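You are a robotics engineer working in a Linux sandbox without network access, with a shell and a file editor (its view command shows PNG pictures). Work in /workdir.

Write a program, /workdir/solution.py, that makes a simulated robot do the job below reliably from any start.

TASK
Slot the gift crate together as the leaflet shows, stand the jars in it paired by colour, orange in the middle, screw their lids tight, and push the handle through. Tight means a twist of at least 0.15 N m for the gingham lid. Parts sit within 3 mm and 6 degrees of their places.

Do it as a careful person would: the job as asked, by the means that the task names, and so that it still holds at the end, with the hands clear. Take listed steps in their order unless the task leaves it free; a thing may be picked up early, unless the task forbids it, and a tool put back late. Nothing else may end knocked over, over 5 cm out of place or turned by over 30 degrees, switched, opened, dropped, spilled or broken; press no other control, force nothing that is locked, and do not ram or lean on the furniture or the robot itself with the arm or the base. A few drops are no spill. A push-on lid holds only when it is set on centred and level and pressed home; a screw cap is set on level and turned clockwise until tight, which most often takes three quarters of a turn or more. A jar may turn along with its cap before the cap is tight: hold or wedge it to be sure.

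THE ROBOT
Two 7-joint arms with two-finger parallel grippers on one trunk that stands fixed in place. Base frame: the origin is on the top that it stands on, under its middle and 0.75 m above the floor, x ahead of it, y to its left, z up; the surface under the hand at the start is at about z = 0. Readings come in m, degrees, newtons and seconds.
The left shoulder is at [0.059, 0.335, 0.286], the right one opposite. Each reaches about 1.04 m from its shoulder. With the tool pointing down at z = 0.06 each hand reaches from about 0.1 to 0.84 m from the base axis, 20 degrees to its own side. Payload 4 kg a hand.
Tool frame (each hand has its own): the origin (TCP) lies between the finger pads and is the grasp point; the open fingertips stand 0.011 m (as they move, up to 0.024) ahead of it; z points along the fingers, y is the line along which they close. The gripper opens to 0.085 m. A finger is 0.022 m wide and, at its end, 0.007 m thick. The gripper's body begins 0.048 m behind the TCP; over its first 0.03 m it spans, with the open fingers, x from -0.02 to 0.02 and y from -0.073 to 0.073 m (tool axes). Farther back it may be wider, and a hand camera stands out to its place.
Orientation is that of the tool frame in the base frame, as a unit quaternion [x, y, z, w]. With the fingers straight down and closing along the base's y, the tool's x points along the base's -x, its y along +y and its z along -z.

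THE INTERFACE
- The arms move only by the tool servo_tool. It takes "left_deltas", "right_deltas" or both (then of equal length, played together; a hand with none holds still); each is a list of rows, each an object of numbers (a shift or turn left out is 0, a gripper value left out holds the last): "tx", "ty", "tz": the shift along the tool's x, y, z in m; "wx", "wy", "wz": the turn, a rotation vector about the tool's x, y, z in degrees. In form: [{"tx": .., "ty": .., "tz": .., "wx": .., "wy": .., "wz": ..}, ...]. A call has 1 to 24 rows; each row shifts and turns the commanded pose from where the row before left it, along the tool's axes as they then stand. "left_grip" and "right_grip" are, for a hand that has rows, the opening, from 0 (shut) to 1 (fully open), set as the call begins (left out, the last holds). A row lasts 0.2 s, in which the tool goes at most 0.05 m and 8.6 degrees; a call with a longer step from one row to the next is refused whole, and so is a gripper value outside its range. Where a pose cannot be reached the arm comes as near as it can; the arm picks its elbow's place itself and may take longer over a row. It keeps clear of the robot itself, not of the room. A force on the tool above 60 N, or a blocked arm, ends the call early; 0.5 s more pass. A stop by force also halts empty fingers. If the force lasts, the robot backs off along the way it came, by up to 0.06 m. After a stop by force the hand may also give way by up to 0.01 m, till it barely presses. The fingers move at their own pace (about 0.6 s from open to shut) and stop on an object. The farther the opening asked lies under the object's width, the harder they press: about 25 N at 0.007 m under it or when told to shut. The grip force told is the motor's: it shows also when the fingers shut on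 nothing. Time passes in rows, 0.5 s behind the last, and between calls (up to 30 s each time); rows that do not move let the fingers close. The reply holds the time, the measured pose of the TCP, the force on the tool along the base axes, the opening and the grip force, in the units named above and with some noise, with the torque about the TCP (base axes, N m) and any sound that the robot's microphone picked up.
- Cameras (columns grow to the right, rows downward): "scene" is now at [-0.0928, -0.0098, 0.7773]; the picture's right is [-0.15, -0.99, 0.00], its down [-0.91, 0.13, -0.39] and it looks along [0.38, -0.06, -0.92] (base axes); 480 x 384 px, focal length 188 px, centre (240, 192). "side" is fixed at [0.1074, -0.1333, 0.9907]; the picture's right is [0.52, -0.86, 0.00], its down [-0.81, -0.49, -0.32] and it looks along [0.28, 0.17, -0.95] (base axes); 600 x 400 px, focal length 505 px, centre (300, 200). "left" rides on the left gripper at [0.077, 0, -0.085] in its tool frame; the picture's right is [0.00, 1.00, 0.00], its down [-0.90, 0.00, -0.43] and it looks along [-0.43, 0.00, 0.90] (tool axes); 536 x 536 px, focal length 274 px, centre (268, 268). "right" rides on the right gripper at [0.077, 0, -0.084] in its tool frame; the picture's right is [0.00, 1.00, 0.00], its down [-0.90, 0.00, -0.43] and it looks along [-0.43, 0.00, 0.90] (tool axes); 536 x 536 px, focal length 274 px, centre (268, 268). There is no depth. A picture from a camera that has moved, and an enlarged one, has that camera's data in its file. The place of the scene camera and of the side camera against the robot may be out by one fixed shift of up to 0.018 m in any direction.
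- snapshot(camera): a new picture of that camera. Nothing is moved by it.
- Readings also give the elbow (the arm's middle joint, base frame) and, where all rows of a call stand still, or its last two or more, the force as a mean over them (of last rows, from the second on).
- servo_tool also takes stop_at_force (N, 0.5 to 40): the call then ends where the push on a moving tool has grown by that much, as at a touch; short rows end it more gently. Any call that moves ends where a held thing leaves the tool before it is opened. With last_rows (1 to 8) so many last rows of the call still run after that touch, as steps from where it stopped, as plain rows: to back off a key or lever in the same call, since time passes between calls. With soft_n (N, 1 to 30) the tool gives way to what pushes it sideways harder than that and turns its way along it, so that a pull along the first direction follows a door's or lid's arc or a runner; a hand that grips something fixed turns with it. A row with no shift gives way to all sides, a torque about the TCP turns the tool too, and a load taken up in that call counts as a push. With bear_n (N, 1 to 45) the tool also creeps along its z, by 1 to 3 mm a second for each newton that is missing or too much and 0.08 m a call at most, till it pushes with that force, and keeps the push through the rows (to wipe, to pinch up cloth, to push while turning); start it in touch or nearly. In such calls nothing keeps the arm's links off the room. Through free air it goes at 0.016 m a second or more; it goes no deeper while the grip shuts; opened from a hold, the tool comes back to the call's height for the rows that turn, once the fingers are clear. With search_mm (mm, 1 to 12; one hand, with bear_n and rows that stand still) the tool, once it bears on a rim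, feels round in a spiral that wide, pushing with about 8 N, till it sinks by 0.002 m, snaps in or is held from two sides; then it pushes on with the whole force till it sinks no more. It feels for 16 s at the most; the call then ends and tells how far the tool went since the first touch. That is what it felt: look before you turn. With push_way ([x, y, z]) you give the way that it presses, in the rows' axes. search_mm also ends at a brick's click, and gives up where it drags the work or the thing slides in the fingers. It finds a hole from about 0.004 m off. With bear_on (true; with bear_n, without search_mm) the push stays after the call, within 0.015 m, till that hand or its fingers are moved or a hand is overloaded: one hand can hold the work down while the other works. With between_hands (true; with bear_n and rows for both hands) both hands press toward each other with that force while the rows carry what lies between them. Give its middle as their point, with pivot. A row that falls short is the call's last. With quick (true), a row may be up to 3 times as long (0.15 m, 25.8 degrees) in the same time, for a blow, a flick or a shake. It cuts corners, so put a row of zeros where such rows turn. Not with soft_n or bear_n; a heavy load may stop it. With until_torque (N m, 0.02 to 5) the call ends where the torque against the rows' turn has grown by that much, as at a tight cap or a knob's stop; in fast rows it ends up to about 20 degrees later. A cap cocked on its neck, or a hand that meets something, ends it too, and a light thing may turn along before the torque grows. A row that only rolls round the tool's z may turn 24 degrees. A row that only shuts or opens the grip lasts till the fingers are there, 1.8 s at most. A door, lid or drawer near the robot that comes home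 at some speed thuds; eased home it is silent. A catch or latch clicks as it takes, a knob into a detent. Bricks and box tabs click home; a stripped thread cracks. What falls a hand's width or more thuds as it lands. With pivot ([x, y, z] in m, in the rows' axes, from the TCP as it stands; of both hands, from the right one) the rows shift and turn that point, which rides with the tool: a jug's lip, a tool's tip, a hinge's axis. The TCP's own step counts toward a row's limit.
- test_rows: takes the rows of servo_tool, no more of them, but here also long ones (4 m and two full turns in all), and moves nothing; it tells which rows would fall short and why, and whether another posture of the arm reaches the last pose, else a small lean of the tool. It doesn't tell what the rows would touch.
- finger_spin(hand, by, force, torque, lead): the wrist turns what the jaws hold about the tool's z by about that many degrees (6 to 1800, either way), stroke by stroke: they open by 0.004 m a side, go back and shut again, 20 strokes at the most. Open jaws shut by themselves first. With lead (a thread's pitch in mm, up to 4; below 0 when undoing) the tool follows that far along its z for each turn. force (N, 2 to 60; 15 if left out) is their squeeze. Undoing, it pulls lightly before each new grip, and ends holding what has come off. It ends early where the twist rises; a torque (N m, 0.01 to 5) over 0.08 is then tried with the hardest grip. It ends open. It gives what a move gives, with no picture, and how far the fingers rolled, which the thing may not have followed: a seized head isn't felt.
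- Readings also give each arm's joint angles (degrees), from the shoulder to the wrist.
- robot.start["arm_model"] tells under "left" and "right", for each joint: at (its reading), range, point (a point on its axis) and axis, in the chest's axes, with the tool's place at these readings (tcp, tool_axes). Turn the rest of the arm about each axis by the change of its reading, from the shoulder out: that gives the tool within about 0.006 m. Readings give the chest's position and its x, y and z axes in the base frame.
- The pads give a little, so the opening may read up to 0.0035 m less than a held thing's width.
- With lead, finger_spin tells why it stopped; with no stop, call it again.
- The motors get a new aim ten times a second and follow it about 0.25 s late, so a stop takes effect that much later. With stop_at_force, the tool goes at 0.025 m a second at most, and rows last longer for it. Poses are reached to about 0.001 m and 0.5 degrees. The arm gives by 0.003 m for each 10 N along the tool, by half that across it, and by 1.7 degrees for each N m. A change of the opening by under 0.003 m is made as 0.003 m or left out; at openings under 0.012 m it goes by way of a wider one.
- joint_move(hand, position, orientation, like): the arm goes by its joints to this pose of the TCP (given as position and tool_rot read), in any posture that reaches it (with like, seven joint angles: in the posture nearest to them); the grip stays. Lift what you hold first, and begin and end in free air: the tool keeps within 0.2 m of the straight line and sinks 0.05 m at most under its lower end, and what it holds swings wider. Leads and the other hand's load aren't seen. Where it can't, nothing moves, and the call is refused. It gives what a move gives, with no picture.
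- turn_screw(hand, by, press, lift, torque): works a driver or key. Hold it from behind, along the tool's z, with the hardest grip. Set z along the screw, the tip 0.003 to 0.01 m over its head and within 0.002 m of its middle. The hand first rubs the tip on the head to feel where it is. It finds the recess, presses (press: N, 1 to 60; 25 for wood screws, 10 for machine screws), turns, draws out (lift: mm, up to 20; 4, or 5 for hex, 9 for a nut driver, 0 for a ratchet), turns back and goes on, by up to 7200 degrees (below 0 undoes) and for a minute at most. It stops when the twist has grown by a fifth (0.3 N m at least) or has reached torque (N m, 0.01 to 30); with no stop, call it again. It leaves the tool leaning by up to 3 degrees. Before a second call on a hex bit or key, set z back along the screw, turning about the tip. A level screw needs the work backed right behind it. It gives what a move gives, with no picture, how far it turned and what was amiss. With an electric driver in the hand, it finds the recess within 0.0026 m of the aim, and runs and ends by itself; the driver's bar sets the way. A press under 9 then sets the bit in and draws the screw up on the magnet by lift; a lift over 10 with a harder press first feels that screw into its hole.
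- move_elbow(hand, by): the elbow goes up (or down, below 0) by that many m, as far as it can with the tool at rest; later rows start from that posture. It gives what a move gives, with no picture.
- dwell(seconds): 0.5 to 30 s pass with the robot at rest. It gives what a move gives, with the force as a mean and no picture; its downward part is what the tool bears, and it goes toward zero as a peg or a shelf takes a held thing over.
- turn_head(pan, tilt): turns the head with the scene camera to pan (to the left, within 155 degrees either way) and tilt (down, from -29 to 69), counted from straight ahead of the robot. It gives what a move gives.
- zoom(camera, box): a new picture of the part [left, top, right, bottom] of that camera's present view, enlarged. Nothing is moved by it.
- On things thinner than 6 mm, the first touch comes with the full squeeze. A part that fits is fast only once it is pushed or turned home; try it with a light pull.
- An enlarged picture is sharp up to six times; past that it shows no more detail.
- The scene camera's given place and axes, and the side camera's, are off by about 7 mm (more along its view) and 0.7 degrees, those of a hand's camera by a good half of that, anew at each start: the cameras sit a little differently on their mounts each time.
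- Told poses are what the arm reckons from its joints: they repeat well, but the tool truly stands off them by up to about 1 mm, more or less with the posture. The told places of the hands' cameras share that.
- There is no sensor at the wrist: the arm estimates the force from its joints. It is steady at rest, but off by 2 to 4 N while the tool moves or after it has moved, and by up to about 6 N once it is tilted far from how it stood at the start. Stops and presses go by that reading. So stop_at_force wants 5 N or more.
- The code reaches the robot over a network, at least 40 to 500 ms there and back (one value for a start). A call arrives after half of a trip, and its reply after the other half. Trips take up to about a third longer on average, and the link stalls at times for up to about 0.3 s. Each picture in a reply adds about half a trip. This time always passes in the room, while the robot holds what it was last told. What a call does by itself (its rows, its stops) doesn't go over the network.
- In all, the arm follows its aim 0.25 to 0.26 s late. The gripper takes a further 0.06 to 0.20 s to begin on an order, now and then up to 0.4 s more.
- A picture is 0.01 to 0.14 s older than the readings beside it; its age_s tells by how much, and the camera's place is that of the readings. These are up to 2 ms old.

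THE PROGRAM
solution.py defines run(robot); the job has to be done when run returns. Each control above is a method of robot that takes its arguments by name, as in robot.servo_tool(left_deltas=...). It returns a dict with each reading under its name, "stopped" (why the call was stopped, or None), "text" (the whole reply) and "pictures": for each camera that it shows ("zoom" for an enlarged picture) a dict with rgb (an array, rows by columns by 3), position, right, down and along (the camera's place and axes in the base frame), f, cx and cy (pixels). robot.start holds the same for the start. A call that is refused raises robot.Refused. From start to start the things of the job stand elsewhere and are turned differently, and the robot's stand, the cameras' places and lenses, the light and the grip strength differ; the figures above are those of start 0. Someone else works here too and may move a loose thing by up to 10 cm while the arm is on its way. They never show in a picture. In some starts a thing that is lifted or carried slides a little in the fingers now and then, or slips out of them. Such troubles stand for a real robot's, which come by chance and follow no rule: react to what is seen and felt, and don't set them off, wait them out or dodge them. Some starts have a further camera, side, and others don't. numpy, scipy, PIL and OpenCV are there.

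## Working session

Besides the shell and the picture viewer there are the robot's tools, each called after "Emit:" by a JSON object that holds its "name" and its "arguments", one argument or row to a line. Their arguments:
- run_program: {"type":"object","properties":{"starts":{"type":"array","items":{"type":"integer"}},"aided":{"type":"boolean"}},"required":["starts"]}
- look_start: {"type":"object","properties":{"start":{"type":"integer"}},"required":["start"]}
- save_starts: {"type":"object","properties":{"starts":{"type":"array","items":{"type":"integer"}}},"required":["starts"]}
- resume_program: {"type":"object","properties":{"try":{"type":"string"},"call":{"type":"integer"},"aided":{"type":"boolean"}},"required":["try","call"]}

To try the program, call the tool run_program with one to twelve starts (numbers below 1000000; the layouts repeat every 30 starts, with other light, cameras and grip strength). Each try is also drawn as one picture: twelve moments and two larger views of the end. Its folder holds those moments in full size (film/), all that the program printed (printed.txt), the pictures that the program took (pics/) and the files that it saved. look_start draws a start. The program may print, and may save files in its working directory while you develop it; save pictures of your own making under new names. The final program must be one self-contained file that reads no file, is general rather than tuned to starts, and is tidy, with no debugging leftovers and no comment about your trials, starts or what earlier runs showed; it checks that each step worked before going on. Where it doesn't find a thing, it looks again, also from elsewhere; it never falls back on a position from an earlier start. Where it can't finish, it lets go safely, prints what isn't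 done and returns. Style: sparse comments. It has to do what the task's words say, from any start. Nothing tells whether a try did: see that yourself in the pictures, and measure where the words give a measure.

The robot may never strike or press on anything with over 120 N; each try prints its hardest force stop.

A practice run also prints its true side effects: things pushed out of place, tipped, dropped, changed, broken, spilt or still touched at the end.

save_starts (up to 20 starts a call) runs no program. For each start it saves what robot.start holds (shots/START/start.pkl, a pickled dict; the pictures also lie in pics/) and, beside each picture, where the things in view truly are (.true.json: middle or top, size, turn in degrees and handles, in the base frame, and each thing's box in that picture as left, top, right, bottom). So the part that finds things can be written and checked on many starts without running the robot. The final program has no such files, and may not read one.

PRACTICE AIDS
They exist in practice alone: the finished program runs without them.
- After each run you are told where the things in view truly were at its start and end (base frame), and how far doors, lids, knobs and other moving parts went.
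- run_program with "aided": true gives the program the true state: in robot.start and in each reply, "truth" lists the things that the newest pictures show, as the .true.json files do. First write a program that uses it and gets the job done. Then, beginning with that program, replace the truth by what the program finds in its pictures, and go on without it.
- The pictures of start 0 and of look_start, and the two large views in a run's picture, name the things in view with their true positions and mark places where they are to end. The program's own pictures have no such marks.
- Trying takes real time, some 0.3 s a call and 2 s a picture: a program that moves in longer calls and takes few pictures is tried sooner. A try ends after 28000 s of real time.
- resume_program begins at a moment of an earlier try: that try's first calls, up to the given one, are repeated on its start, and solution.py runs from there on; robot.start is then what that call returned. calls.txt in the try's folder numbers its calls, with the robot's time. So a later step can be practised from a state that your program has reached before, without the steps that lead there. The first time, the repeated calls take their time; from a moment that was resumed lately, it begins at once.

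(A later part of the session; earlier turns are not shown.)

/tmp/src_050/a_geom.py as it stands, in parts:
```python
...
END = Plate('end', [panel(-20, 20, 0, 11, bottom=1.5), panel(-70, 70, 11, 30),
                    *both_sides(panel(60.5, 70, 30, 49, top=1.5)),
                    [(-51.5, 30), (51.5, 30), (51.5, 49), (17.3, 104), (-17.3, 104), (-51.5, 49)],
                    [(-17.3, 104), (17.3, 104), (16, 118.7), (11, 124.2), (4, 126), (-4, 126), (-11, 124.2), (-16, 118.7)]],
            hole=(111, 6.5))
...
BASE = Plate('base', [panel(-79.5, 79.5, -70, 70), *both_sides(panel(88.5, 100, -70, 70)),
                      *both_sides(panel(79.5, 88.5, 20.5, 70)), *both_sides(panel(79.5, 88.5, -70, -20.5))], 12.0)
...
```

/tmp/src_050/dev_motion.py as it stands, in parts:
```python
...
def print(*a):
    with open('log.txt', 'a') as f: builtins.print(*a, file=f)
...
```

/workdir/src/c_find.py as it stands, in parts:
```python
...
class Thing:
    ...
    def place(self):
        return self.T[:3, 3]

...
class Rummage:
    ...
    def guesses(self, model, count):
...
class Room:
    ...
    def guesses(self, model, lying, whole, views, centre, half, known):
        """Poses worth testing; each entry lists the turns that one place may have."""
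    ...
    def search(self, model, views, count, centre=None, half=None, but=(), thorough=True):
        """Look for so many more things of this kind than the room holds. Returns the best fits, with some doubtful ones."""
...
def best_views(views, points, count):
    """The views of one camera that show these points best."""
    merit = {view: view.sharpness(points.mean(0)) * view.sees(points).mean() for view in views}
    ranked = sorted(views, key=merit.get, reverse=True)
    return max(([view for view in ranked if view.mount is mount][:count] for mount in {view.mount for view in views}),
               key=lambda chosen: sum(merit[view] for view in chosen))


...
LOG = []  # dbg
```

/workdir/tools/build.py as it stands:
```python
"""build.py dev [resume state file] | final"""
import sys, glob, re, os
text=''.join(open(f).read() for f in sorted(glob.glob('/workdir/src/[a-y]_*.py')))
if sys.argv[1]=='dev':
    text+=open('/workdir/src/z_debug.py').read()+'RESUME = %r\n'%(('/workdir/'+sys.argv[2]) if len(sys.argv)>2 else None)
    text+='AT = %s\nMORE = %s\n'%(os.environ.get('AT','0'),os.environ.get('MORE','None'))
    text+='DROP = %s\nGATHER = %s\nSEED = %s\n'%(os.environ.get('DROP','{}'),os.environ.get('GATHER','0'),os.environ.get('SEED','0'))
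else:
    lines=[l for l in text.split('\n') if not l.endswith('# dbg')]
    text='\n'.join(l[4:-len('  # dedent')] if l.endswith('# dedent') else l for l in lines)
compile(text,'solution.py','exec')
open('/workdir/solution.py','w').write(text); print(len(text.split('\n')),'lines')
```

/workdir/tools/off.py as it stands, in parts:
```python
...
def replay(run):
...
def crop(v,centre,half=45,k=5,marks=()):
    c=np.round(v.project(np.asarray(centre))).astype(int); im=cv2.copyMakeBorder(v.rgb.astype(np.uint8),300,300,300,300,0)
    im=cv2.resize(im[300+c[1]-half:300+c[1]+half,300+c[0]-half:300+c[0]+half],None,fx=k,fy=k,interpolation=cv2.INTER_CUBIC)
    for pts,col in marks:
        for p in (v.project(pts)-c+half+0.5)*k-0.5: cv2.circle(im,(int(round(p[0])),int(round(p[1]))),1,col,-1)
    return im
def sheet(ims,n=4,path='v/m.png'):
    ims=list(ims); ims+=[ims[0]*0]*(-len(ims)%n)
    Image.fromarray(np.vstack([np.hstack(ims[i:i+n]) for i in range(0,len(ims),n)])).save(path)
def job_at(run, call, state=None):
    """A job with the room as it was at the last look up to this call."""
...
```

```bash
cd /workdir && sed -n 330,600p src/c_find.py; cat tools/off.py
```

```text
        def patches(chart, tint, radius, count):
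            return chart.peaks(cv2.GaussianBlur(chart.mean(tint), (0, 0), radius / chart.cell), 0.018, count)

        def bars(height, length, width, count, R, under=0.0):
            return [[shifted(at(place, height - under, [yaw], R)[0], rot('z', yaw)[:, 0] * slide * MM) for slide in slides]
                    for place, yaw in chart(height).rectangles(length, width, count * (2 - whole), whole)]

        many, slides = 12 if np.prod(half) > 0.03 else 5, [0] if whole else range(-18, 19, 6)
        if model is JAR:
            tops = chart(47.4 * MM)
            return [at(p, 26 * MM, range(0, 90, 10)) for p in tops.peaks(tops.discs(16.4 * MM), 0.018, many + 2)]
        if model is LID:
            return [at(p, 5.5 * MM, [0]) for p in patches(chart(8 * MM, 2 * MM), reddish, 0.011, 2 * many)]
        if model is HANDLE:
            return bars((14 * MM, 6 * MM)[lying], HANDLE.height, 12 * MM, many // 2, rot('y', 90))
        if model is END and not lying:
            return [at(p, 63 * MM, range(0, 180, 8)) for z in (0.118, 0.09)
                    for p in patches(chart(z, 2 * MM), GREEN, 0.006, many // 2)]
        if model is END:
            return [[T @ pose([0, 0, 0.014]) for T in at(p, 4 * MM, range(0, 360, 8), rot('x', 90))]
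                    for p in patches(chart(8 * MM, 3 * MM), GREEN, 0.03, 3)]
        if lying:
            return [[T @ pose(R=rot('y', turn)) for T in poses] for turn in (0, 180)
                    for poses in bars(8 * MM, model.length, model.height, many // 2, rot('x', 90), 4 * MM)]
        return bars(model.height, model.length, 8 * MM, many, np.eye(3), model.height / 2)

    def nearby(self, model, T, but, within=0.04):
        return [(m, P) for m, P in self.others(*but) if np.linalg.norm(P[:2, 3] - T[:2, 3]) < m.reach + model.reach + within]

    def measure(self, model, T, views, but=(), enough=0.0, count=4):
        """Fit a model near a pose, on the views that show it best."""
        views, near = best_views(views, apply(T, model.corners[::3]), count), self.nearby(model, T, but)
        thing = Thing(model, *best_fit(looks_of(model, T, views), T, views, (4.5, 4.5, 4.5, 8, 8, 8), near, T[:3, :3], enough))
        if looks_of(model, T, views) is LID and thing.score > 0.25:
            thing.T, thing.score = fit_checks(thing.T, views, (3, 3, 4, 10, 10, 3), near)
        if model is HANDLE:
            thing.T = x_up(thing.T)
        else:
            self.settle(thing, views, near)
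        self.judge(thing, views)
        return thing

    def measure_seated(self, thing, views, seat):
        """Measure a part that is thought to stand level at a seat. A lid's checks repeat, so a fit far from it counts less."""
        if thing.model is LID:
            T, near = pose([*(self.frame @ seat)[:2, 3], thing.place[2]], thing.T[:3, :3]), self.nearby(LID, thing.T, [thing])
            fits = [fit_checks(shifted(T, beside), views, (2, 2, 2.5, 6, 6, 3), near, turns=[0]) for beside in [0, *ring(3 * MM, 0, 6)]]
            return Thing(LID, *max(fits, key=lambda found: found[1] + agreement(LID, found[0], views, near) / 2
                                   - 60 * max(np.linalg.norm((found[0] - T)[:2, 3]) - 2.5 * MM, 0)))
        level = shifted(thing.T, 0, swing(thing.T[:3, 2], UP))
        level[2, 3] = self.frame[2, 3] + {END: 73, SIDE: 40, JAR: 47}.get(thing.model, 36) * MM
        return Thing(thing.model, *best_fit(thing.model, level, views, (2, 2, 0, 0, 0, 4), self.nearby(thing.model, level, [thing]), enough=0.7))

    def measure_held(self, lid, view):
        """Measure a lid that may have tipped or slid in the fingers. Its outline and their middle tell which check is which."""
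        axes, near, best = view.tool[:3, :3], self.nearby(LID, lid.T, [lid]), (0.0, lid.T, 0.0)

        def off_centre(T):
            return apply(inverse(view.tool), T[:3, 3])[1]

        for tilt, slide in product((0, -15, 15, -30, 30, -45, 45), (0, -4 * MM, 4 * MM)):
            start = shifted(lid.T, axes @ [slide, -off_centre(lid.T), 0], spin(axes[:, 1] * np.radians(tilt)))
            T, score = fit_checks(start, [view], (3, 0.7, 2, 0.4, 5, 6), near, axes)
            merit = score + agreement(LID, T, [view], near) / 2 - 0.1 * max(abs(off_centre(T)) / MM - 0.5, 0)
            best = max(best, (merit, T, score), key=lambda found: found[0])
            if best[0] > 0.85:
                break
        return best[1:]

    def seat(self, thing, T, height):
        """Make a thing part of the crate, level at this height."""
        seen = inverse(self.frame) @ T
        thing.seat = pose([*seen[:2, 3], height], rot('z', heading(seen[:3, 0])))
        thing.T = self.frame @ thing.seat

    def locate_jar(self, jar, views):
        """Measure where an open jar stands in its cell."""
        T, score = max((fit(JAR, shifted(jar.T, beside), views, (2, 2, 0, 0, 0, 6), (4, 3, 2, 1.5, 1.5), self.nearby(JAR, jar.T, [jar]))
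                        for beside in [0, *ring(3 * MM, 0, 6)]), key=lambda found: found[1])
        trace('locate jar', score)  # dbg
        if score > 0.55:
            self.seat(jar, T, jar.seat[2, 3])

    def jar_turn(self, jar, T, view, about):
        """How far a jar at the pose T is turned, given roughly how far."""
        fits = [fit(JAR, T @ pose(R=rot('z', about + more)), [view], (0.5, 0.5, 0, 0, 0, 5), (4, 3, 2, 1.5, 1.5), self.nearby(JAR, T, [jar]))
                for more in (0, -8, 8)]
        return wrap(heading(max(fits, key=lambda found: found[1])[0][:3, 0]) - heading(T[:3, 0]))

    def settle(self, thing, views, near):
        """Rest a thing level on what is under it, if the pictures agree."""
        k = np.argmax(np.abs(thing.T[2, :3]))
        axis = thing.T[:3, k] * np.sign(thing.T[2, k])
        z = MAT * (self.beyond_tray(thing.place) < 0) + BASE.thickness * self.over_base(thing) + np.ptp(thing.model.corners[:, k]) / 2
        if abs(thing.place[2] - z) < 0.008 and angle_between(axis, UP) < 10 and thing.score > 0.4:
            level = shifted(lowered(thing.T, z, views), 0, swing(axis, UP))
            model = GINGHAM if looks_of(thing.model, level, views) is LID else looks_of(thing.model, level, views)
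            T, score = max((fit(model, shifted(level, beside), views, (3, 3, 0, 0, 0, 6), (3, 2, 1.5, 1.5), near)
                            for beside in [0, *ring(2.5 * MM, 0, 4 * (model is JAR))]), key=lambda found: found[1])
            if score > thing.score - (0.1 if isinstance(model, Plate) else 0.25):
                thing.T, thing.score = T, max(score, thing.score)

    def search(self, model, views, count, centre=None, half=None, but=(), thorough=True):
        """Look for so many more things of this kind than the room holds. Returns the best fits, with some doubtful ones."""
        centre, half = (self.centre, self.half) if centre is None else (centre, np.array([half, half]))
        known = [thing for thing in self.things if thing not in but]
        tried = []
        for lying, whole in ((0, True), (1, True), (0, False), (1, False))[:{JAR: 1, LID: 1, END: 2}.get(model, 2 + 2 * thorough)]:
            fresh = []
            for poses in self.guesses(model, lying, whole, views, centre, half, known + distinct(tried, known, 0.7, count) + self.fixtures[2:]):
                guess = Thing(model, poses[0])
                if not any(guess.overlaps(thing) for thing in known if thing.model is not BASE):
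                    if len(poses) > 1:
                        best = best_views(views, apply(guess.T, model.corners[::3]), 3)
                        guess.T = max(poses, key=lambda T: fit(model, T, best, (4, 4, 1, 1, 1, 3), reach=(4,))[1])
                    fresh.append(self.measure(model, guess.T, views, but))
            tried += [thing if thing.score > 0.72 else self.measure(model, thing.T, views, but, 0.72)
                      for thing in distinct(fresh, known, 0.25, count + 1)]
            if len(distinct(tried, known, 0.7, count)) == count:
                break
        LOG.extend((model.name, 0, t.place.round(3), round(t.score, 2), t.jam, t.T) for t in tried)  # dbg
        return distinct(tried, known, 0.3, count + 2)

    def rummage(self, model, views, centre, half=0.2):
        """The best fits for a thing that may have tumbled near a place."""
        guesses = Rummage(self, views, centre[:2], half, self.things).guesses(model, 14)
        fits = sorted((self.measure(model, T, views, count=7) for T in guesses), key=lambda thing: -thing.score)
        rough = distinct(fits, self.things, 0.25, 4)
        rough += [thing for thing in fits[:4] if thing not in rough and thing.score > 0.25 and fits[0].score < 0.7]
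        return distinct([self.measure(model, thing.T, views, (), 0.72, 7) for thing in rough], self.things, 0.3, 4)

    def track(self, thing, views):
        """Measure a loose thing again, or find it nearby if it was moved. Forgets a thing that isn't found."""
        seen = self.measure(thing.model, thing.T, views, [thing], 0.72)
        if thing.model is JAR and (seen.score < 0.7 or seen.T[2, 2] < -0.7):
            # An upright jar's shoulder can pass for the foot of one that stands on its head.
            seen = max([seen, *self.search(JAR, views, 1, thing.place[:2], 0.04, [thing])], key=lambda jar: jar.score + jar.T[2, 2] / 20)
        if seen.score < SURE or seen.jam != thing.jam:
            found = self.search(thing.model, views[-1:], 2, thing.place[:2], 0.16, [thing])
            seen = next((other for other in found if other.score > SURE and other.jam == thing.jam), None)
        if seen:
            thing.T, thing.score = seen.T, seen.score
        else:
            self.things.remove(thing)
        return seen is not None

    def fit_crate(self, views):
        """The crate's frame as these views show it, or None."""
        crate = Crate([thing for thing in self.things if thing.seat is not None and isinstance(thing.model, Plate)])

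        def fit_from(place, yaw):
            return fit(crate, pose([*place[:2], 0], rot('z', yaw)), views, (4, 4, 1.5, 0.2, 0.2, 2), (8, 5, 3, 2, 1.5, 1.5),
                       self.others(*crate.parts))

        yaw = heading(self.frame[:3, 0])
        frame, score = fit_from(self.frame[:2, 3], yaw)
        if score < 0.6:
            chart = Chart(views, self.frame[:2, 3], (0.24, 0.24), lambda _: MAT + BASE.thickness, 2 * MM)
            starts = [(place, yaw + wrap(turn - 90 - yaw, 180)) for place, turn in chart.rectangles(BASE.length, BASE.height, 4)]
            for shifts, turns in ((4, 3), (11, 12)):
                near = [(self.frame[:3, 3] + [0.004 * x, 0.004 * y, 0], yaw + 2.5 * turn)
                        for x, y, turn in product(*[range(-count, count + 1) for count in (shifts, shifts, turns)])]
                starts += crate.likeliest(views, self.frame, near, self.others(*crate.parts), 6)
                frame, score = max([(frame, score)] + [fit_from(*start) for start in starts], key=lambda found: found[1])
                if score > 0.5:
                    break
                starts = []
        trace('crate', score, frame)  # dbg
        return frame if score > 0.45 else None

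    def track_crate(self, views):
        frame = self.fit_crate(views)
        if frame is None:
            return False
        self.frame = lowered(frame, 0.0, views)
        for thing in self.things:
            if thing.seat is not None:
                thing.T = self.frame @ thing.seat
        return True

    def resting_places(self, thing, top, views, middle):
        """Poses for a thing, with what now faces top turned up, where these views show most bare mat round it."""
        R = swing(top, UP) @ thing.T[:3, :3]
        chart = Chart(views, middle, (0.16, 0.18), lambda _: MAT, 3 * MM)
        bare = cv2.distanceTransform(np.pad(chart.mean(BLUE)[..., 0] > 0.3, 1).astype(np.uint8), cv2.DIST_L2, 3)[1:-1, 1:-1] * chart.cell
        poses = [pose(place - UP * (thing.model.corners @ R[2]).min(), rot('z', yaw) @ R)
                 for place in chart.peaks(bare, 0.03, 5) for yaw in range(0, 360, 30)]
        room = [sample(bare, (apply(T, thing.model.skin)[:, :2] - chart.low)[:, ::-1] / chart.cell).min() for T in poses]
        return [T for T, space in zip(poses, room) if space >= 0.6 * max(room)]

    def unswept(self, points, views):
        """The share of these points that stand over the mat and that no view shows to be clear, as beside a rack."""
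        doubtful = (self.beyond_tray(points) < -0.012) & (points[:, 2] < MAT + 0.014)
        for view in views:
            doubtful &= ~(view.sees(points) & (sample(view.layer(BLUE), view.project(points))[:, 0] > 0.5))
        return doubtful.mean()

    def share(self, tint, points, views):
        values = [(sample(view.layer(tint), view.project(points[seen])).mean(), seen.mean() * view.sharpness(points[0]) ** 2)
                  for view in views for seen in [view.sees(points)] if seen.any()]
        return np.average([v for v, _ in values], weights=[w for _, w in values]) if values else 0.0

    def greenness(self, T, views):
        return self.share(GREEN, apply(T, box((-0.02, 0, 0.02), (0,), (-0.03, 0, 0.03))), views)

    def judge(self, thing, views):
        """Mark down a fit whose colours are wrong or that stands where nothing can."""
        if self.leaflet and self.leaflet.model.distance(apply(inverse(self.leaflet.T), thing.place[None]))[0] < 0:
            thing.score = 0.0
        corners = apply(thing.T, thing.model.corners)
        thing.score *= np.clip((corners[:, 2] - self.floor(corners)).min() / 0.012 + 1.6, 0.3, 1)
        length = np.diag(np.ptp(thing.model.corners, axis=0))[2 * (thing.model is HANDLE)]
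        spine = apply(thing.T, np.outer(np.linspace(-0.46, 0.46, 16), length))
        if self.beyond_tray(thing.place) > 0.04 and thing.place[2] < 0.08:
            plain = spine if isinstance(thing.model, Plate) else ring(0.035, 0, 16) + thing.place * [1, 1, 0.3]
            thing.score *= np.clip(3.7 - 4 * self.share(VIVID, plain, views), 0, 1)
        if thing.model is JAR:
            top = np.vstack([ring(r, 0.022 if thing.T[2, 2] > 0.7 else -0.015, 8) for r in (0.006, 0.012)])
            faces = [top, rounded_square(19, 6, 10) * MM] if thing.T[2, 2] > 0.7 else [top]
            shares = {jam: max(self.share(mask, apply(thing.T, face), views) for face in faces) for jam, mask in JAMS.items()}
            thing.jam = max(shares, key=shares.get)
            thing.score *= min(1, shares[thing.jam] / 0.3)
        elif thing.model is END:
            thing.score *= min(1, self.greenness(thing.T, views) / 0.6)
        elif looks_of(thing.model, thing.T, views) is HOLLOW:
            inside = apply(thing.T, ring(0.008, 0, 12))
            thing.score *= min(1.2 - self.share(chequered, inside, views), 1.25 * self.share(reddish, inside, views), 1)
        elif thing.model is not LID:
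            thing.score *= np.clip(1.2 - 2.5 * self.share(FELT, spine, views), 0, 1)


def looks_of(model, T, views):
    """The model to fit. A lid whose top is turned away is known by its mouth."""
    return HOLLOW if model is LID and max(unit(view.eye - T[:3, 3]) @ T[:3, 2] for view in views) < 0.55 else model


def distinct(things, known, least, most):
    """The best few fits that overlap neither each other nor a known thing."""
    kept = []
    for thing in sorted(things, key=lambda thing: -thing.score):
        if thing.score > least and len(kept) < most and not any(map(thing.overlaps, known + kept)):
            kept.append(thing)
    return kept


def lowered(T, z, views):
    """A pose moved along the line of sight to a known height."""
    sight = T[:3, 3] - np.mean([view.eye for view in views], axis=0)
    return shifted(T, sight * (z - T[2, 3]) / sight[2])


def best_views(views, points, count):
    """The views of one camera that show these points best."""
    merit = {view: view.sharpness(points.mean(0)) * view.sees(points).mean() for view in views}
    ranked = sorted(views, key=merit.get, reverse=True)
    return max(([view for view in ranked if view.mount is mount][:count] for mount in {view.mount for view in views}),
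               key=lambda chosen: sum(merit[view] for view in chosen))


def largest_patch(mask):
    outlines = cv2.findContours(mask.astype(np.uint8), cv2.RETR_EXTERNAL, cv2.CHAIN_APPROX_NONE)[0]
    return max(outlines, key=cv2.contourArea)[:, 0, ::-1] if outlines else None
LOG = []  # dbg
import sys,time; sys.path.insert(0,'tools'); sys.path.insert(0,'.')
import solution as S, det, dev, pickle, numpy as np
from solution import *
from dev import draw, draw_solid, mont, load, truth
S.trace=lambda *a: print(*map(S.fmt,a))
for name in ('View','Mount'): setattr(dev,name,getattr(S,name))
for n in ('find_base','calibrate','Room'): setattr(det,n,getattr(S,n))
class Rb: pass
def survey_job(s):
    views,room=det.setup(f'runs/012_start{s}')
    rb=Rb(); rb.start=pickle.load(open(f'shots/{s%30}/start.pkl','rb'))
    job=Job(rb); job.room=room
    for a in job.arms: a.stance=a.park; a.tool=frame_of(a.park)
    return job,views
def replay(run):
    d=pickle.load(open(run+'/looks.pkl','rb')); mounts={}
    for n,(e,g) in d['mounts'].items(): mounts[n]=S.Mount(); mounts[n].error,mounts[n].gain=e,g
    import glob; out=[]
    files={n:sorted(f for f in glob.glob(f'{run}/pics/*_{n}.png') if not f.endswith(f'/000_{n}.png')) for n in mounts}
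    for n in files: files[n].sort(key=lambda f:int(f.split('/')[-1].split('_')[0]))
    for n in files:
        k=sum(l['arm']==n for l in d['looks']); files[n]=files[n][len(files[n])-k:] if 'end real' in open(run+'/log.txt').read() else files[n]
    for l in d['looks']:
        f=files[l['arm']].pop(0)
        v=S.View(load(f),mounts[l['arm']],l['tool'],l['opening'],[(hand(l['other'][0]),l['other'][1])]); v.info=l; v.file=f; v.call=l['call']; out.append(v)
    return out
class R(Room):
    def __init__(s,d,state=None):
        s.frame=d['frame']; s.things=[]
        if state:
            st=pickle.load(open(state,'rb')); s.__dict__.update(st['rest'])
            s.fixtures=[Thing(Solid(p),T) for p,T in st['fixtures']]; s.leaflet=s.fixtures[2] if len(s.fixtures)>2 else None
        for name,T,score,jam,seat in d['things']:
            t=Thing(S.MODELS[name],T,score); t.jam,t.seat=jam,seat; s.things.append(t)
from PIL import Image
def crop(v,centre,half=45,k=5,marks=()):
    c=np.round(v.project(np.asarray(centre))).astype(int); im=cv2.copyMakeBorder(v.rgb.astype(np.uint8),300,300,300,300,0)
    im=cv2.resize(im[300+c[1]-half:300+c[1]+half,300+c[0]-half:300+c[0]+half],None,fx=k,fy=k,interpolation=cv2.INTER_CUBIC)
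    for pts,col in marks:
        for p in (v.project(pts)-c+half+0.5)*k-0.5: cv2.circle(im,(int(round(p[0])),int(round(p[1]))),1,col,-1)
    return im
def sheet(ims,n=4,path='v/m.png'):
    ims=list(ims); ims+=[ims[0]*0]*(-len(ims)%n)
    Image.fromarray(np.vstack([np.hstack(ims[i:i+n]) for i in range(0,len(ims),n)])).save(path)
def job_at(run, call, state=None):
    """A job with the room as it was at the last look up to this call."""
    import glob
    vs=replay(run); v=[v for v in vs if v.call<=call][-1]
    rb=Rb(); rb.start=pickle.load(open('shots/0/start.pkl','rb'))
    job=Job(rb); job.room=R(v.info['things'], state or sorted(glob.glob(run+'/state*.pkl'))[0])
    for a in job.arms:
        a.stance=a.park; a.tool=frame_of(a.park); a.mount=next(w.mount for w in vs if w.info['arm']==a.name)
        if a.name==v.info['arm']:
            a.tool=v.tool; a.opening=v.opening; a.stance=a.stance_for(v.tool)
            if v.info['held']:
                a.in_hand=v.info['held'][1]; a.held=min(job.room.things,key=lambda t:np.linalg.norm(t.place-(v.tool@a.in_hand)[:3,3]))
        else: a.opening,a.tool=v.info['other']; a.stance=a.stance_for(a.tool)
    return job,[w for w in vs if w.call<=call]
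```

```bash
cd /workdir && python3 tools/build.py dev >/dev/null; cat > tools/t4.py <<'E'
from off import *
run='runs/050_start79'
vs=replay(run); views=[v for v in vs if v.call<=49]
print(len(views))
job,_=job_at(run,53)
room=job.room
room.things=[t for t in room.things if t.model is BASE]
S.LOG.clear()
found=room.search(END,views,2,thorough=False)
for l in S.LOG: print(l[:5])
print([(t.place.round(3),t.score) for t in found])
P=np.array([0.292,0.22,0.072])
best=best_views(views,P[None],8)
sheet([crop(v,P,90,2) for v in best])
for poses in room.guesses(END,0,True,views,room.centre,room.half,room.things): print(poses[0][:3,3].round(3))
E
python3 tools/t4.py; grep -i "end" runs/050_start79/*.txt -l
```

```text
23
('end', 0, array([0.348, 0.22 , 0.072]), np.float64(0.88), None)
('end', 0, array([0.292, 0.226, 0.075]), np.float64(0.48), None)
('end', 0, array([0.287, 0.216, 0.012]), np.float64(0.28), None)
[(array([0.348, 0.22 , 0.072]), np.float64(0.8777305834939458)), (array([0.292, 0.226, 0.075]), np.float64(0.48174517955267754))]
[0.348 0.216 0.072]
[0.308 0.458 0.063]
[0.294 0.224 0.072]
[0.532 0.458 0.063]
[0.408 0.458 0.063]
[0.366 0.458 0.063]
[0.294 0.23  0.072]
[0.35  0.23  0.072]
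[0.348 0.206 0.072]
[ 0.43  -0.46   0.063]
[ 0.69  -0.372  0.063]
[0.34  0.144 0.072]
runs/050_start79/log.txt
runs/050_start79/printed.txt
```

View /workdir/v/m.png

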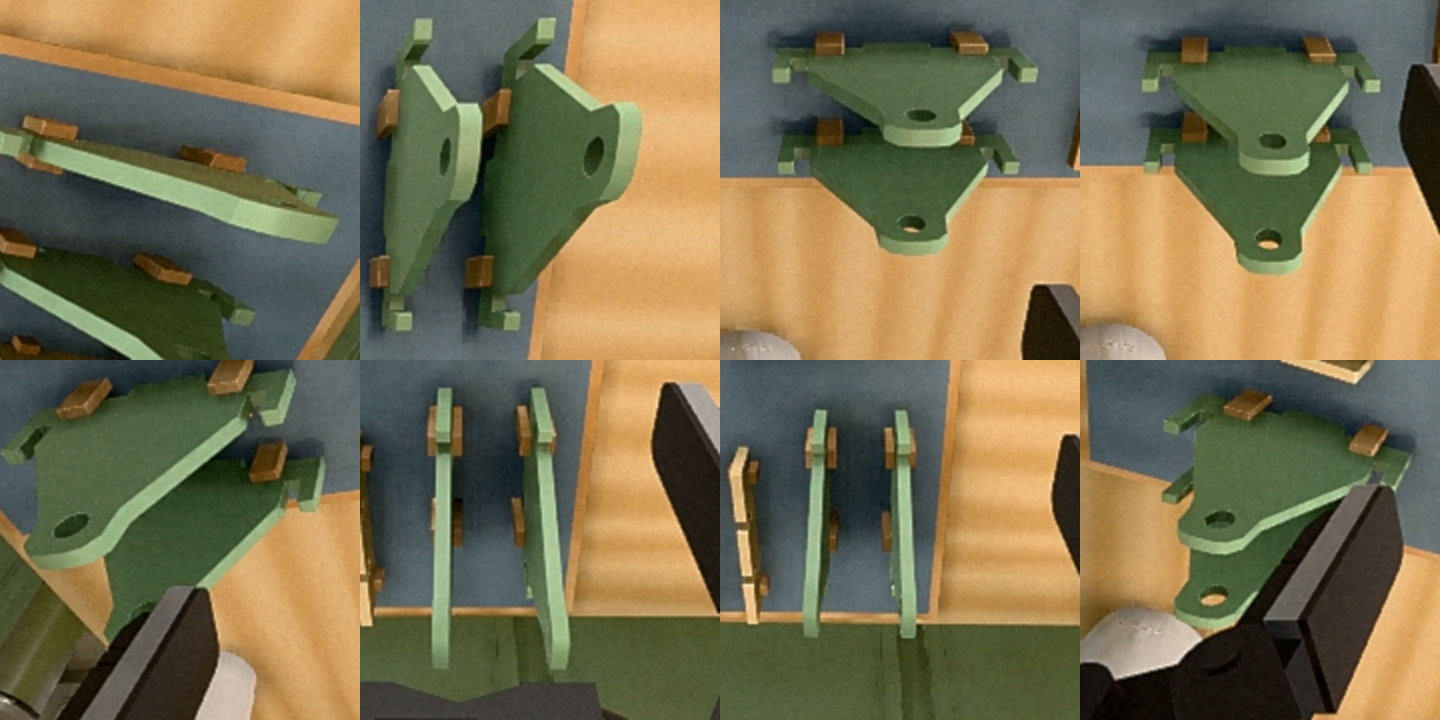

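```bash
cd /workdir && cat src/b_fit.py
```

```text
# ---------------------------------------------------------------- pictures and model fitting

class Mount:
    """How a hand camera truly sits, relative to where it is told to be, and its white balance."""

    def __init__(self):
        self.error, self.gain = np.eye(4), np.ones(3, np.float32)


def camera_pose(picture):
    axes = np.array([picture['right'], picture['down'], picture['along']], float).T
    return pose(picture['position'], Rotation.from_matrix(axes).as_matrix())


class View:
    def __init__(self, picture, mount, tool, opening, blockers=()):
        self.rgb = np.ascontiguousarray(picture['rgb'][..., :3])
        self.told = camera_pose(picture)
        self.f, self.centre = picture['f'], np.array([picture['cx'], picture['cy']]) - 0.5
        self.size = np.array(self.rgb.shape[1::-1])
        self.mount, self.tool, self.opening, self.blockers = mount, tool, opening, blockers

    @property
    def frame(self):
        return self.told @ self.mount.error

    @property
    def eye(self):
        return self.frame[:3, 3]

    def move(self, T):
        """Correct the place that the picture was taken from."""
        self.told, self.tool = T @ self.told, T @ self.tool

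    def project(self, points):
        local = apply(inverse(self.frame), points)
        return self.centre + self.f * local[..., :2] / np.maximum(local[..., 2:], 1e-3)

    def on_level(self, pixels, z):
        rays = np.insert((np.asarray(pixels, float) - self.centre) / self.f, 2, 1, axis=-1) @ self.frame[:3, :3].T
        return self.eye + rays * (z - self.eye[2]) / np.minimum(rays[..., 2:], -1e-3)

    def sees(self, points, others=(), border=4):
        pixels = self.project(points)
        seen = ((pixels > border) & (pixels < self.size - 1 - border)).all(1)
        solids = [(fingers(self.opening), self.tool, 0.8 * MM)] + [(s, T, 1.5 * MM) for s, T in self.blockers]
        for solid, T, grow in solids + [(s, T, -0.2 * MM) for s, T in others]:
            if seen.any():
                back = inverse(T)
                seen[seen] = ~solid.hides(apply(back, points[seen]), apply(back, self.eye), grow)
        return seen

    @cached_property
    def uncovered(self):
        """1 where the picture shows the room rather than the gripper."""
        mask = np.zeros(self.rgb.shape[:2], np.uint8)
        mask[2:-2, 2:-2] = 1
        for piece in fingers(self.opening).pieces:
            cv2.fillConvexPoly(mask, cv2.convexHull(self.project(apply(self.tool, piece)).astype(np.int32)), 0)
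        return cv2.erode(mask, np.ones((9, 9)))

    def sharpness(self, points):
        """Pixels to the millimetre on a level surface at these points."""
        sight = self.eye - points
        return self.f * MM * np.maximum(sight[..., 2], 0) / (sight ** 2).sum(-1)

    def layer(self, tint):
        return tinted(self, tint, *self.mount.gain)


@lru_cache(12)
def tinted(view, tint, *gain):
    return tint(view.rgb.astype(np.float32) * np.float32(gain)).astype(np.float32).reshape(*view.rgb.shape[:2], -1)


def sample(image, pixels):
    maps = pixels.reshape(len(pixels), -1, 2).astype(np.float32)
    values = cv2.remap(image, maps, None, cv2.INTER_LINEAR, borderMode=cv2.BORDER_REPLICATE)
    return values.reshape(*pixels.shape[:-1], -1)


def find_edges(view, model, T, reach, others=()):
    """Match the model's visible edges to the picture within reach pixels."""
    points, halves, sign, group = model.edges(view, T)
    if len(points):
        along = (view.project(points + halves) - view.project(points - halves)) / 2
        keep = view.sees(points, others) & (np.linalg.norm(along, axis=1) > 0.5)
        points, along, sign, group = points[keep], along[keep], sign[keep], group[keep]
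    if not len(points):
        return None
    pixels = view.project(points)
    normal = unit(along[:, ::-1] * [1, -1])
    steps = np.arange(-np.ceil(reach * 2) - 2, np.ceil(reach * 2) + 3) / 2
    grid = (pixels[:, None, None] + steps[:, None, None] * normal[:, None, None]
            + np.linspace(-1, 1, 5)[:, None] * along[:, None, None])
    profile = sample(view.layer(model.tint), grid).mean(2)
    slope = profile[:, 2:] - profile[:, :-2]
    strength = np.where(sign[:, None] == 0, np.linalg.norm(slope, axis=2), slope[..., 0] * sign[:, None])
    left, middle, right = strength[:, :-2], strength[:, 1:-1], strength[:, 2:]
    offsets = steps[2:-2]
    merit = np.where((middle >= left) & (middle > right), np.sqrt(np.maximum(middle, 0)), 0)
    best = np.argmax(merit * np.exp(-0.7 * (offsets / reach) ** 2), axis=1)
    rows = np.arange(len(points))
    a, b, c = left[rows, best], middle[rows, best], right[rows, best]
    shift = offsets[best] + 0.25 * np.clip((a - c) / np.minimum(a - 2 * b + c, -1e-6), -1, 1)
    weight = np.clip((merit[rows, best] ** 2 - 0.7) / 2.5, 0, 1)
    return dict(points=points, normal=normal, target=pixels + shift[:, None] * normal, shift=shift, weight=weight,
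                group=group, brighter=np.tanh(slope[rows, best + 1, 0] / 4))


def fit(model, T, views, free, reach=(6, 4, 2.5, 1.5, 1.5), others=(), axes=np.eye(3), mount=None):
    """Refine a pose on edges. free: expected error along and about the axes, in mm and degrees.

    Bright faces bloom into dark ones by some part of a pixel, which is fitted along, as is the seat of a given mount.
    Returns the pose and the share of edges that agree with it."""
    sigma = np.maximum(np.r_[np.array(free[:3]) * MM, np.radians(free[3:]), 0.6], 1e-7)
    if mount:
        sigma = np.r_[sigma, [5 * MM] * 3, [0.01] * 3]
    start, T, bloom = T, T.copy(), 0.0
    for pixels in reach:
        found = [(view, find_edges(view, model, T, pixels, others)) for view in views]
        found = [(view, e, apply(inverse(T), e['points'])) for view, e in found if e]
        if not found:
            return T, 0.0
        for _ in range(3):
            state = np.r_[(T[:3, 3] - start[:3, 3]) @ axes, spin_of(T[:3, :3] @ start[:3, :3].T) @ axes, bloom]
            if mount:
                state = np.r_[state, mount.error[:3, 3], spin_of(mount.error[:3, :3])]
            normal, push = np.diag(sigma ** -2), -state / sigma ** 2
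            for view, e, local in found:
                frame, points = view.frame, apply(T, local)
                seen = apply(inverse(frame), points)
                miss = ((view.project(points) - e['target']) * e['normal']).sum(1) - bloom * e['brighter']
                pull = np.c_[e['normal'], -(e['normal'] * seen[:, :2]).sum(1) / seen[:, 2]] * view.f / seen[:, 2:]
                world = pull @ frame[:3, :3].T
                J = np.c_[world @ axes, np.cross(points - T[:3, 3], world) @ axes, -e['brighter']]
                if mount:
                    J = np.c_[J, -pull, -np.cross(seen, pull)]
                weight = e['weight'] / (1 + (miss / (0.3 * pixels)) ** 2) ** 2 / (0.4 * pixels) ** 2
                normal, push = normal + J.T @ (J * weight[:, None]), push - J.T @ (miss * weight)
            step = np.linalg.solve(normal, push)
            T, bloom = pose(T[:3, 3] + axes @ step[:3], spin(axes @ step[3:6]) @ T[:3, :3]), bloom + step[6]
            if mount:
                mount.error = mount.error @ pose(step[7:10], spin(step[10:]))
    return T, agreement(model, T, views, others)


def best_fit(model, T, views, free, others=(), axes=np.eye(3), enough=0.8):
    """A fit that also tries poses round about as long as the agreement is less than enough."""
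    def fit_from(start):
        return fit(model, start, views, free, (5, 4, 3, 2, 1.5, 1.5), others, axes)

    best = fit_from(T)
    nudges = [(k, sign * free[k]) for k in range(6) for sign in (-1, 1) if free[k] > 1.5]
    for _ in range(3):
        if best[1] >= enough or not nudges:
            break
        better = max((fit_from(shifted(best[0], axes[:, k] * size * MM) if k < 3 else
                               shifted(best[0], 0, spin(axes[:, k - 3] * np.radians(size)))) for k, size in nudges),
                     key=lambda found: found[1])
        if better[1] < best[1] + 0.02:
            break
        best = better
    return best


def agreement(model, T, views, others=()):
    """How well the pictures bear out the model's edges, 0 to 1. Every group of edges has a say."""
    found = [e for e in (find_edges(view, model, T, 2.0, others) for view in views) if e]
    if not found:
        return 0.0
    marks = np.concatenate([e['weight'] * np.exp(-0.5 * e['shift'] ** 2) for e in found])
    groups = np.concatenate([e['group'] for e in found])
    means = [(marks[groups == g].sum() + 0.5) / (np.sum(groups == g) + 1) for g in np.unique(groups)]
    return np.exp(np.mean(np.log(means))) * min(1, len(marks) / 12)


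def weave(view, T, others=()):
    """How far the checks on a lid are turned against its pose, within a quarter turn."""
    grid = np.mgrid[-16:17, -16:17].reshape(2, -1).T * MM
    grid = np.insert(grid[np.hypot(*grid.T) < 16.5 * MM], 2, LID.height / 2, axis=1)
    grid = grid[view.sees(apply(T, grid), others)]
    if len(grid) < 200 or unit(view.eye - T[:3, 3]) @ T[:3, 2] < 0.35:
        return None
    values = sample(view.layer(redness), view.project(apply(T, grid)))[:, 0]
    along = grid @ ring(1, 0, 240)[:120].T
    waves = [np.abs((values - values.mean()) @ np.exp(2j * np.pi * along / period)) for period in np.arange(5.6, 7.5, 0.3) * MM]
    return wrap(1.5 * np.argmax(np.reshape(np.max(waves, axis=0), (2, 60)).prod(0)), 90)


def fit_checks(T, views, free, others=(), axes=np.eye(3), turns=(0, 90, 180, 270)):
    """Fit a lid by its checks, which may lie four ways round unless its turn is known."""
    yaw = next((yaw for yaw in (weave(view, T, others) for view in views) if yaw is not None), None)
    if yaw is None:
        return T, 0.0
    return max((fit(GINGHAM, T @ pose(R=rot('z', yaw + turn)), views, free, (5, 4, 3, 2, 1.5, 1.5), others, axes)
                for turn in turns), key=lambda found: found[1])
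```

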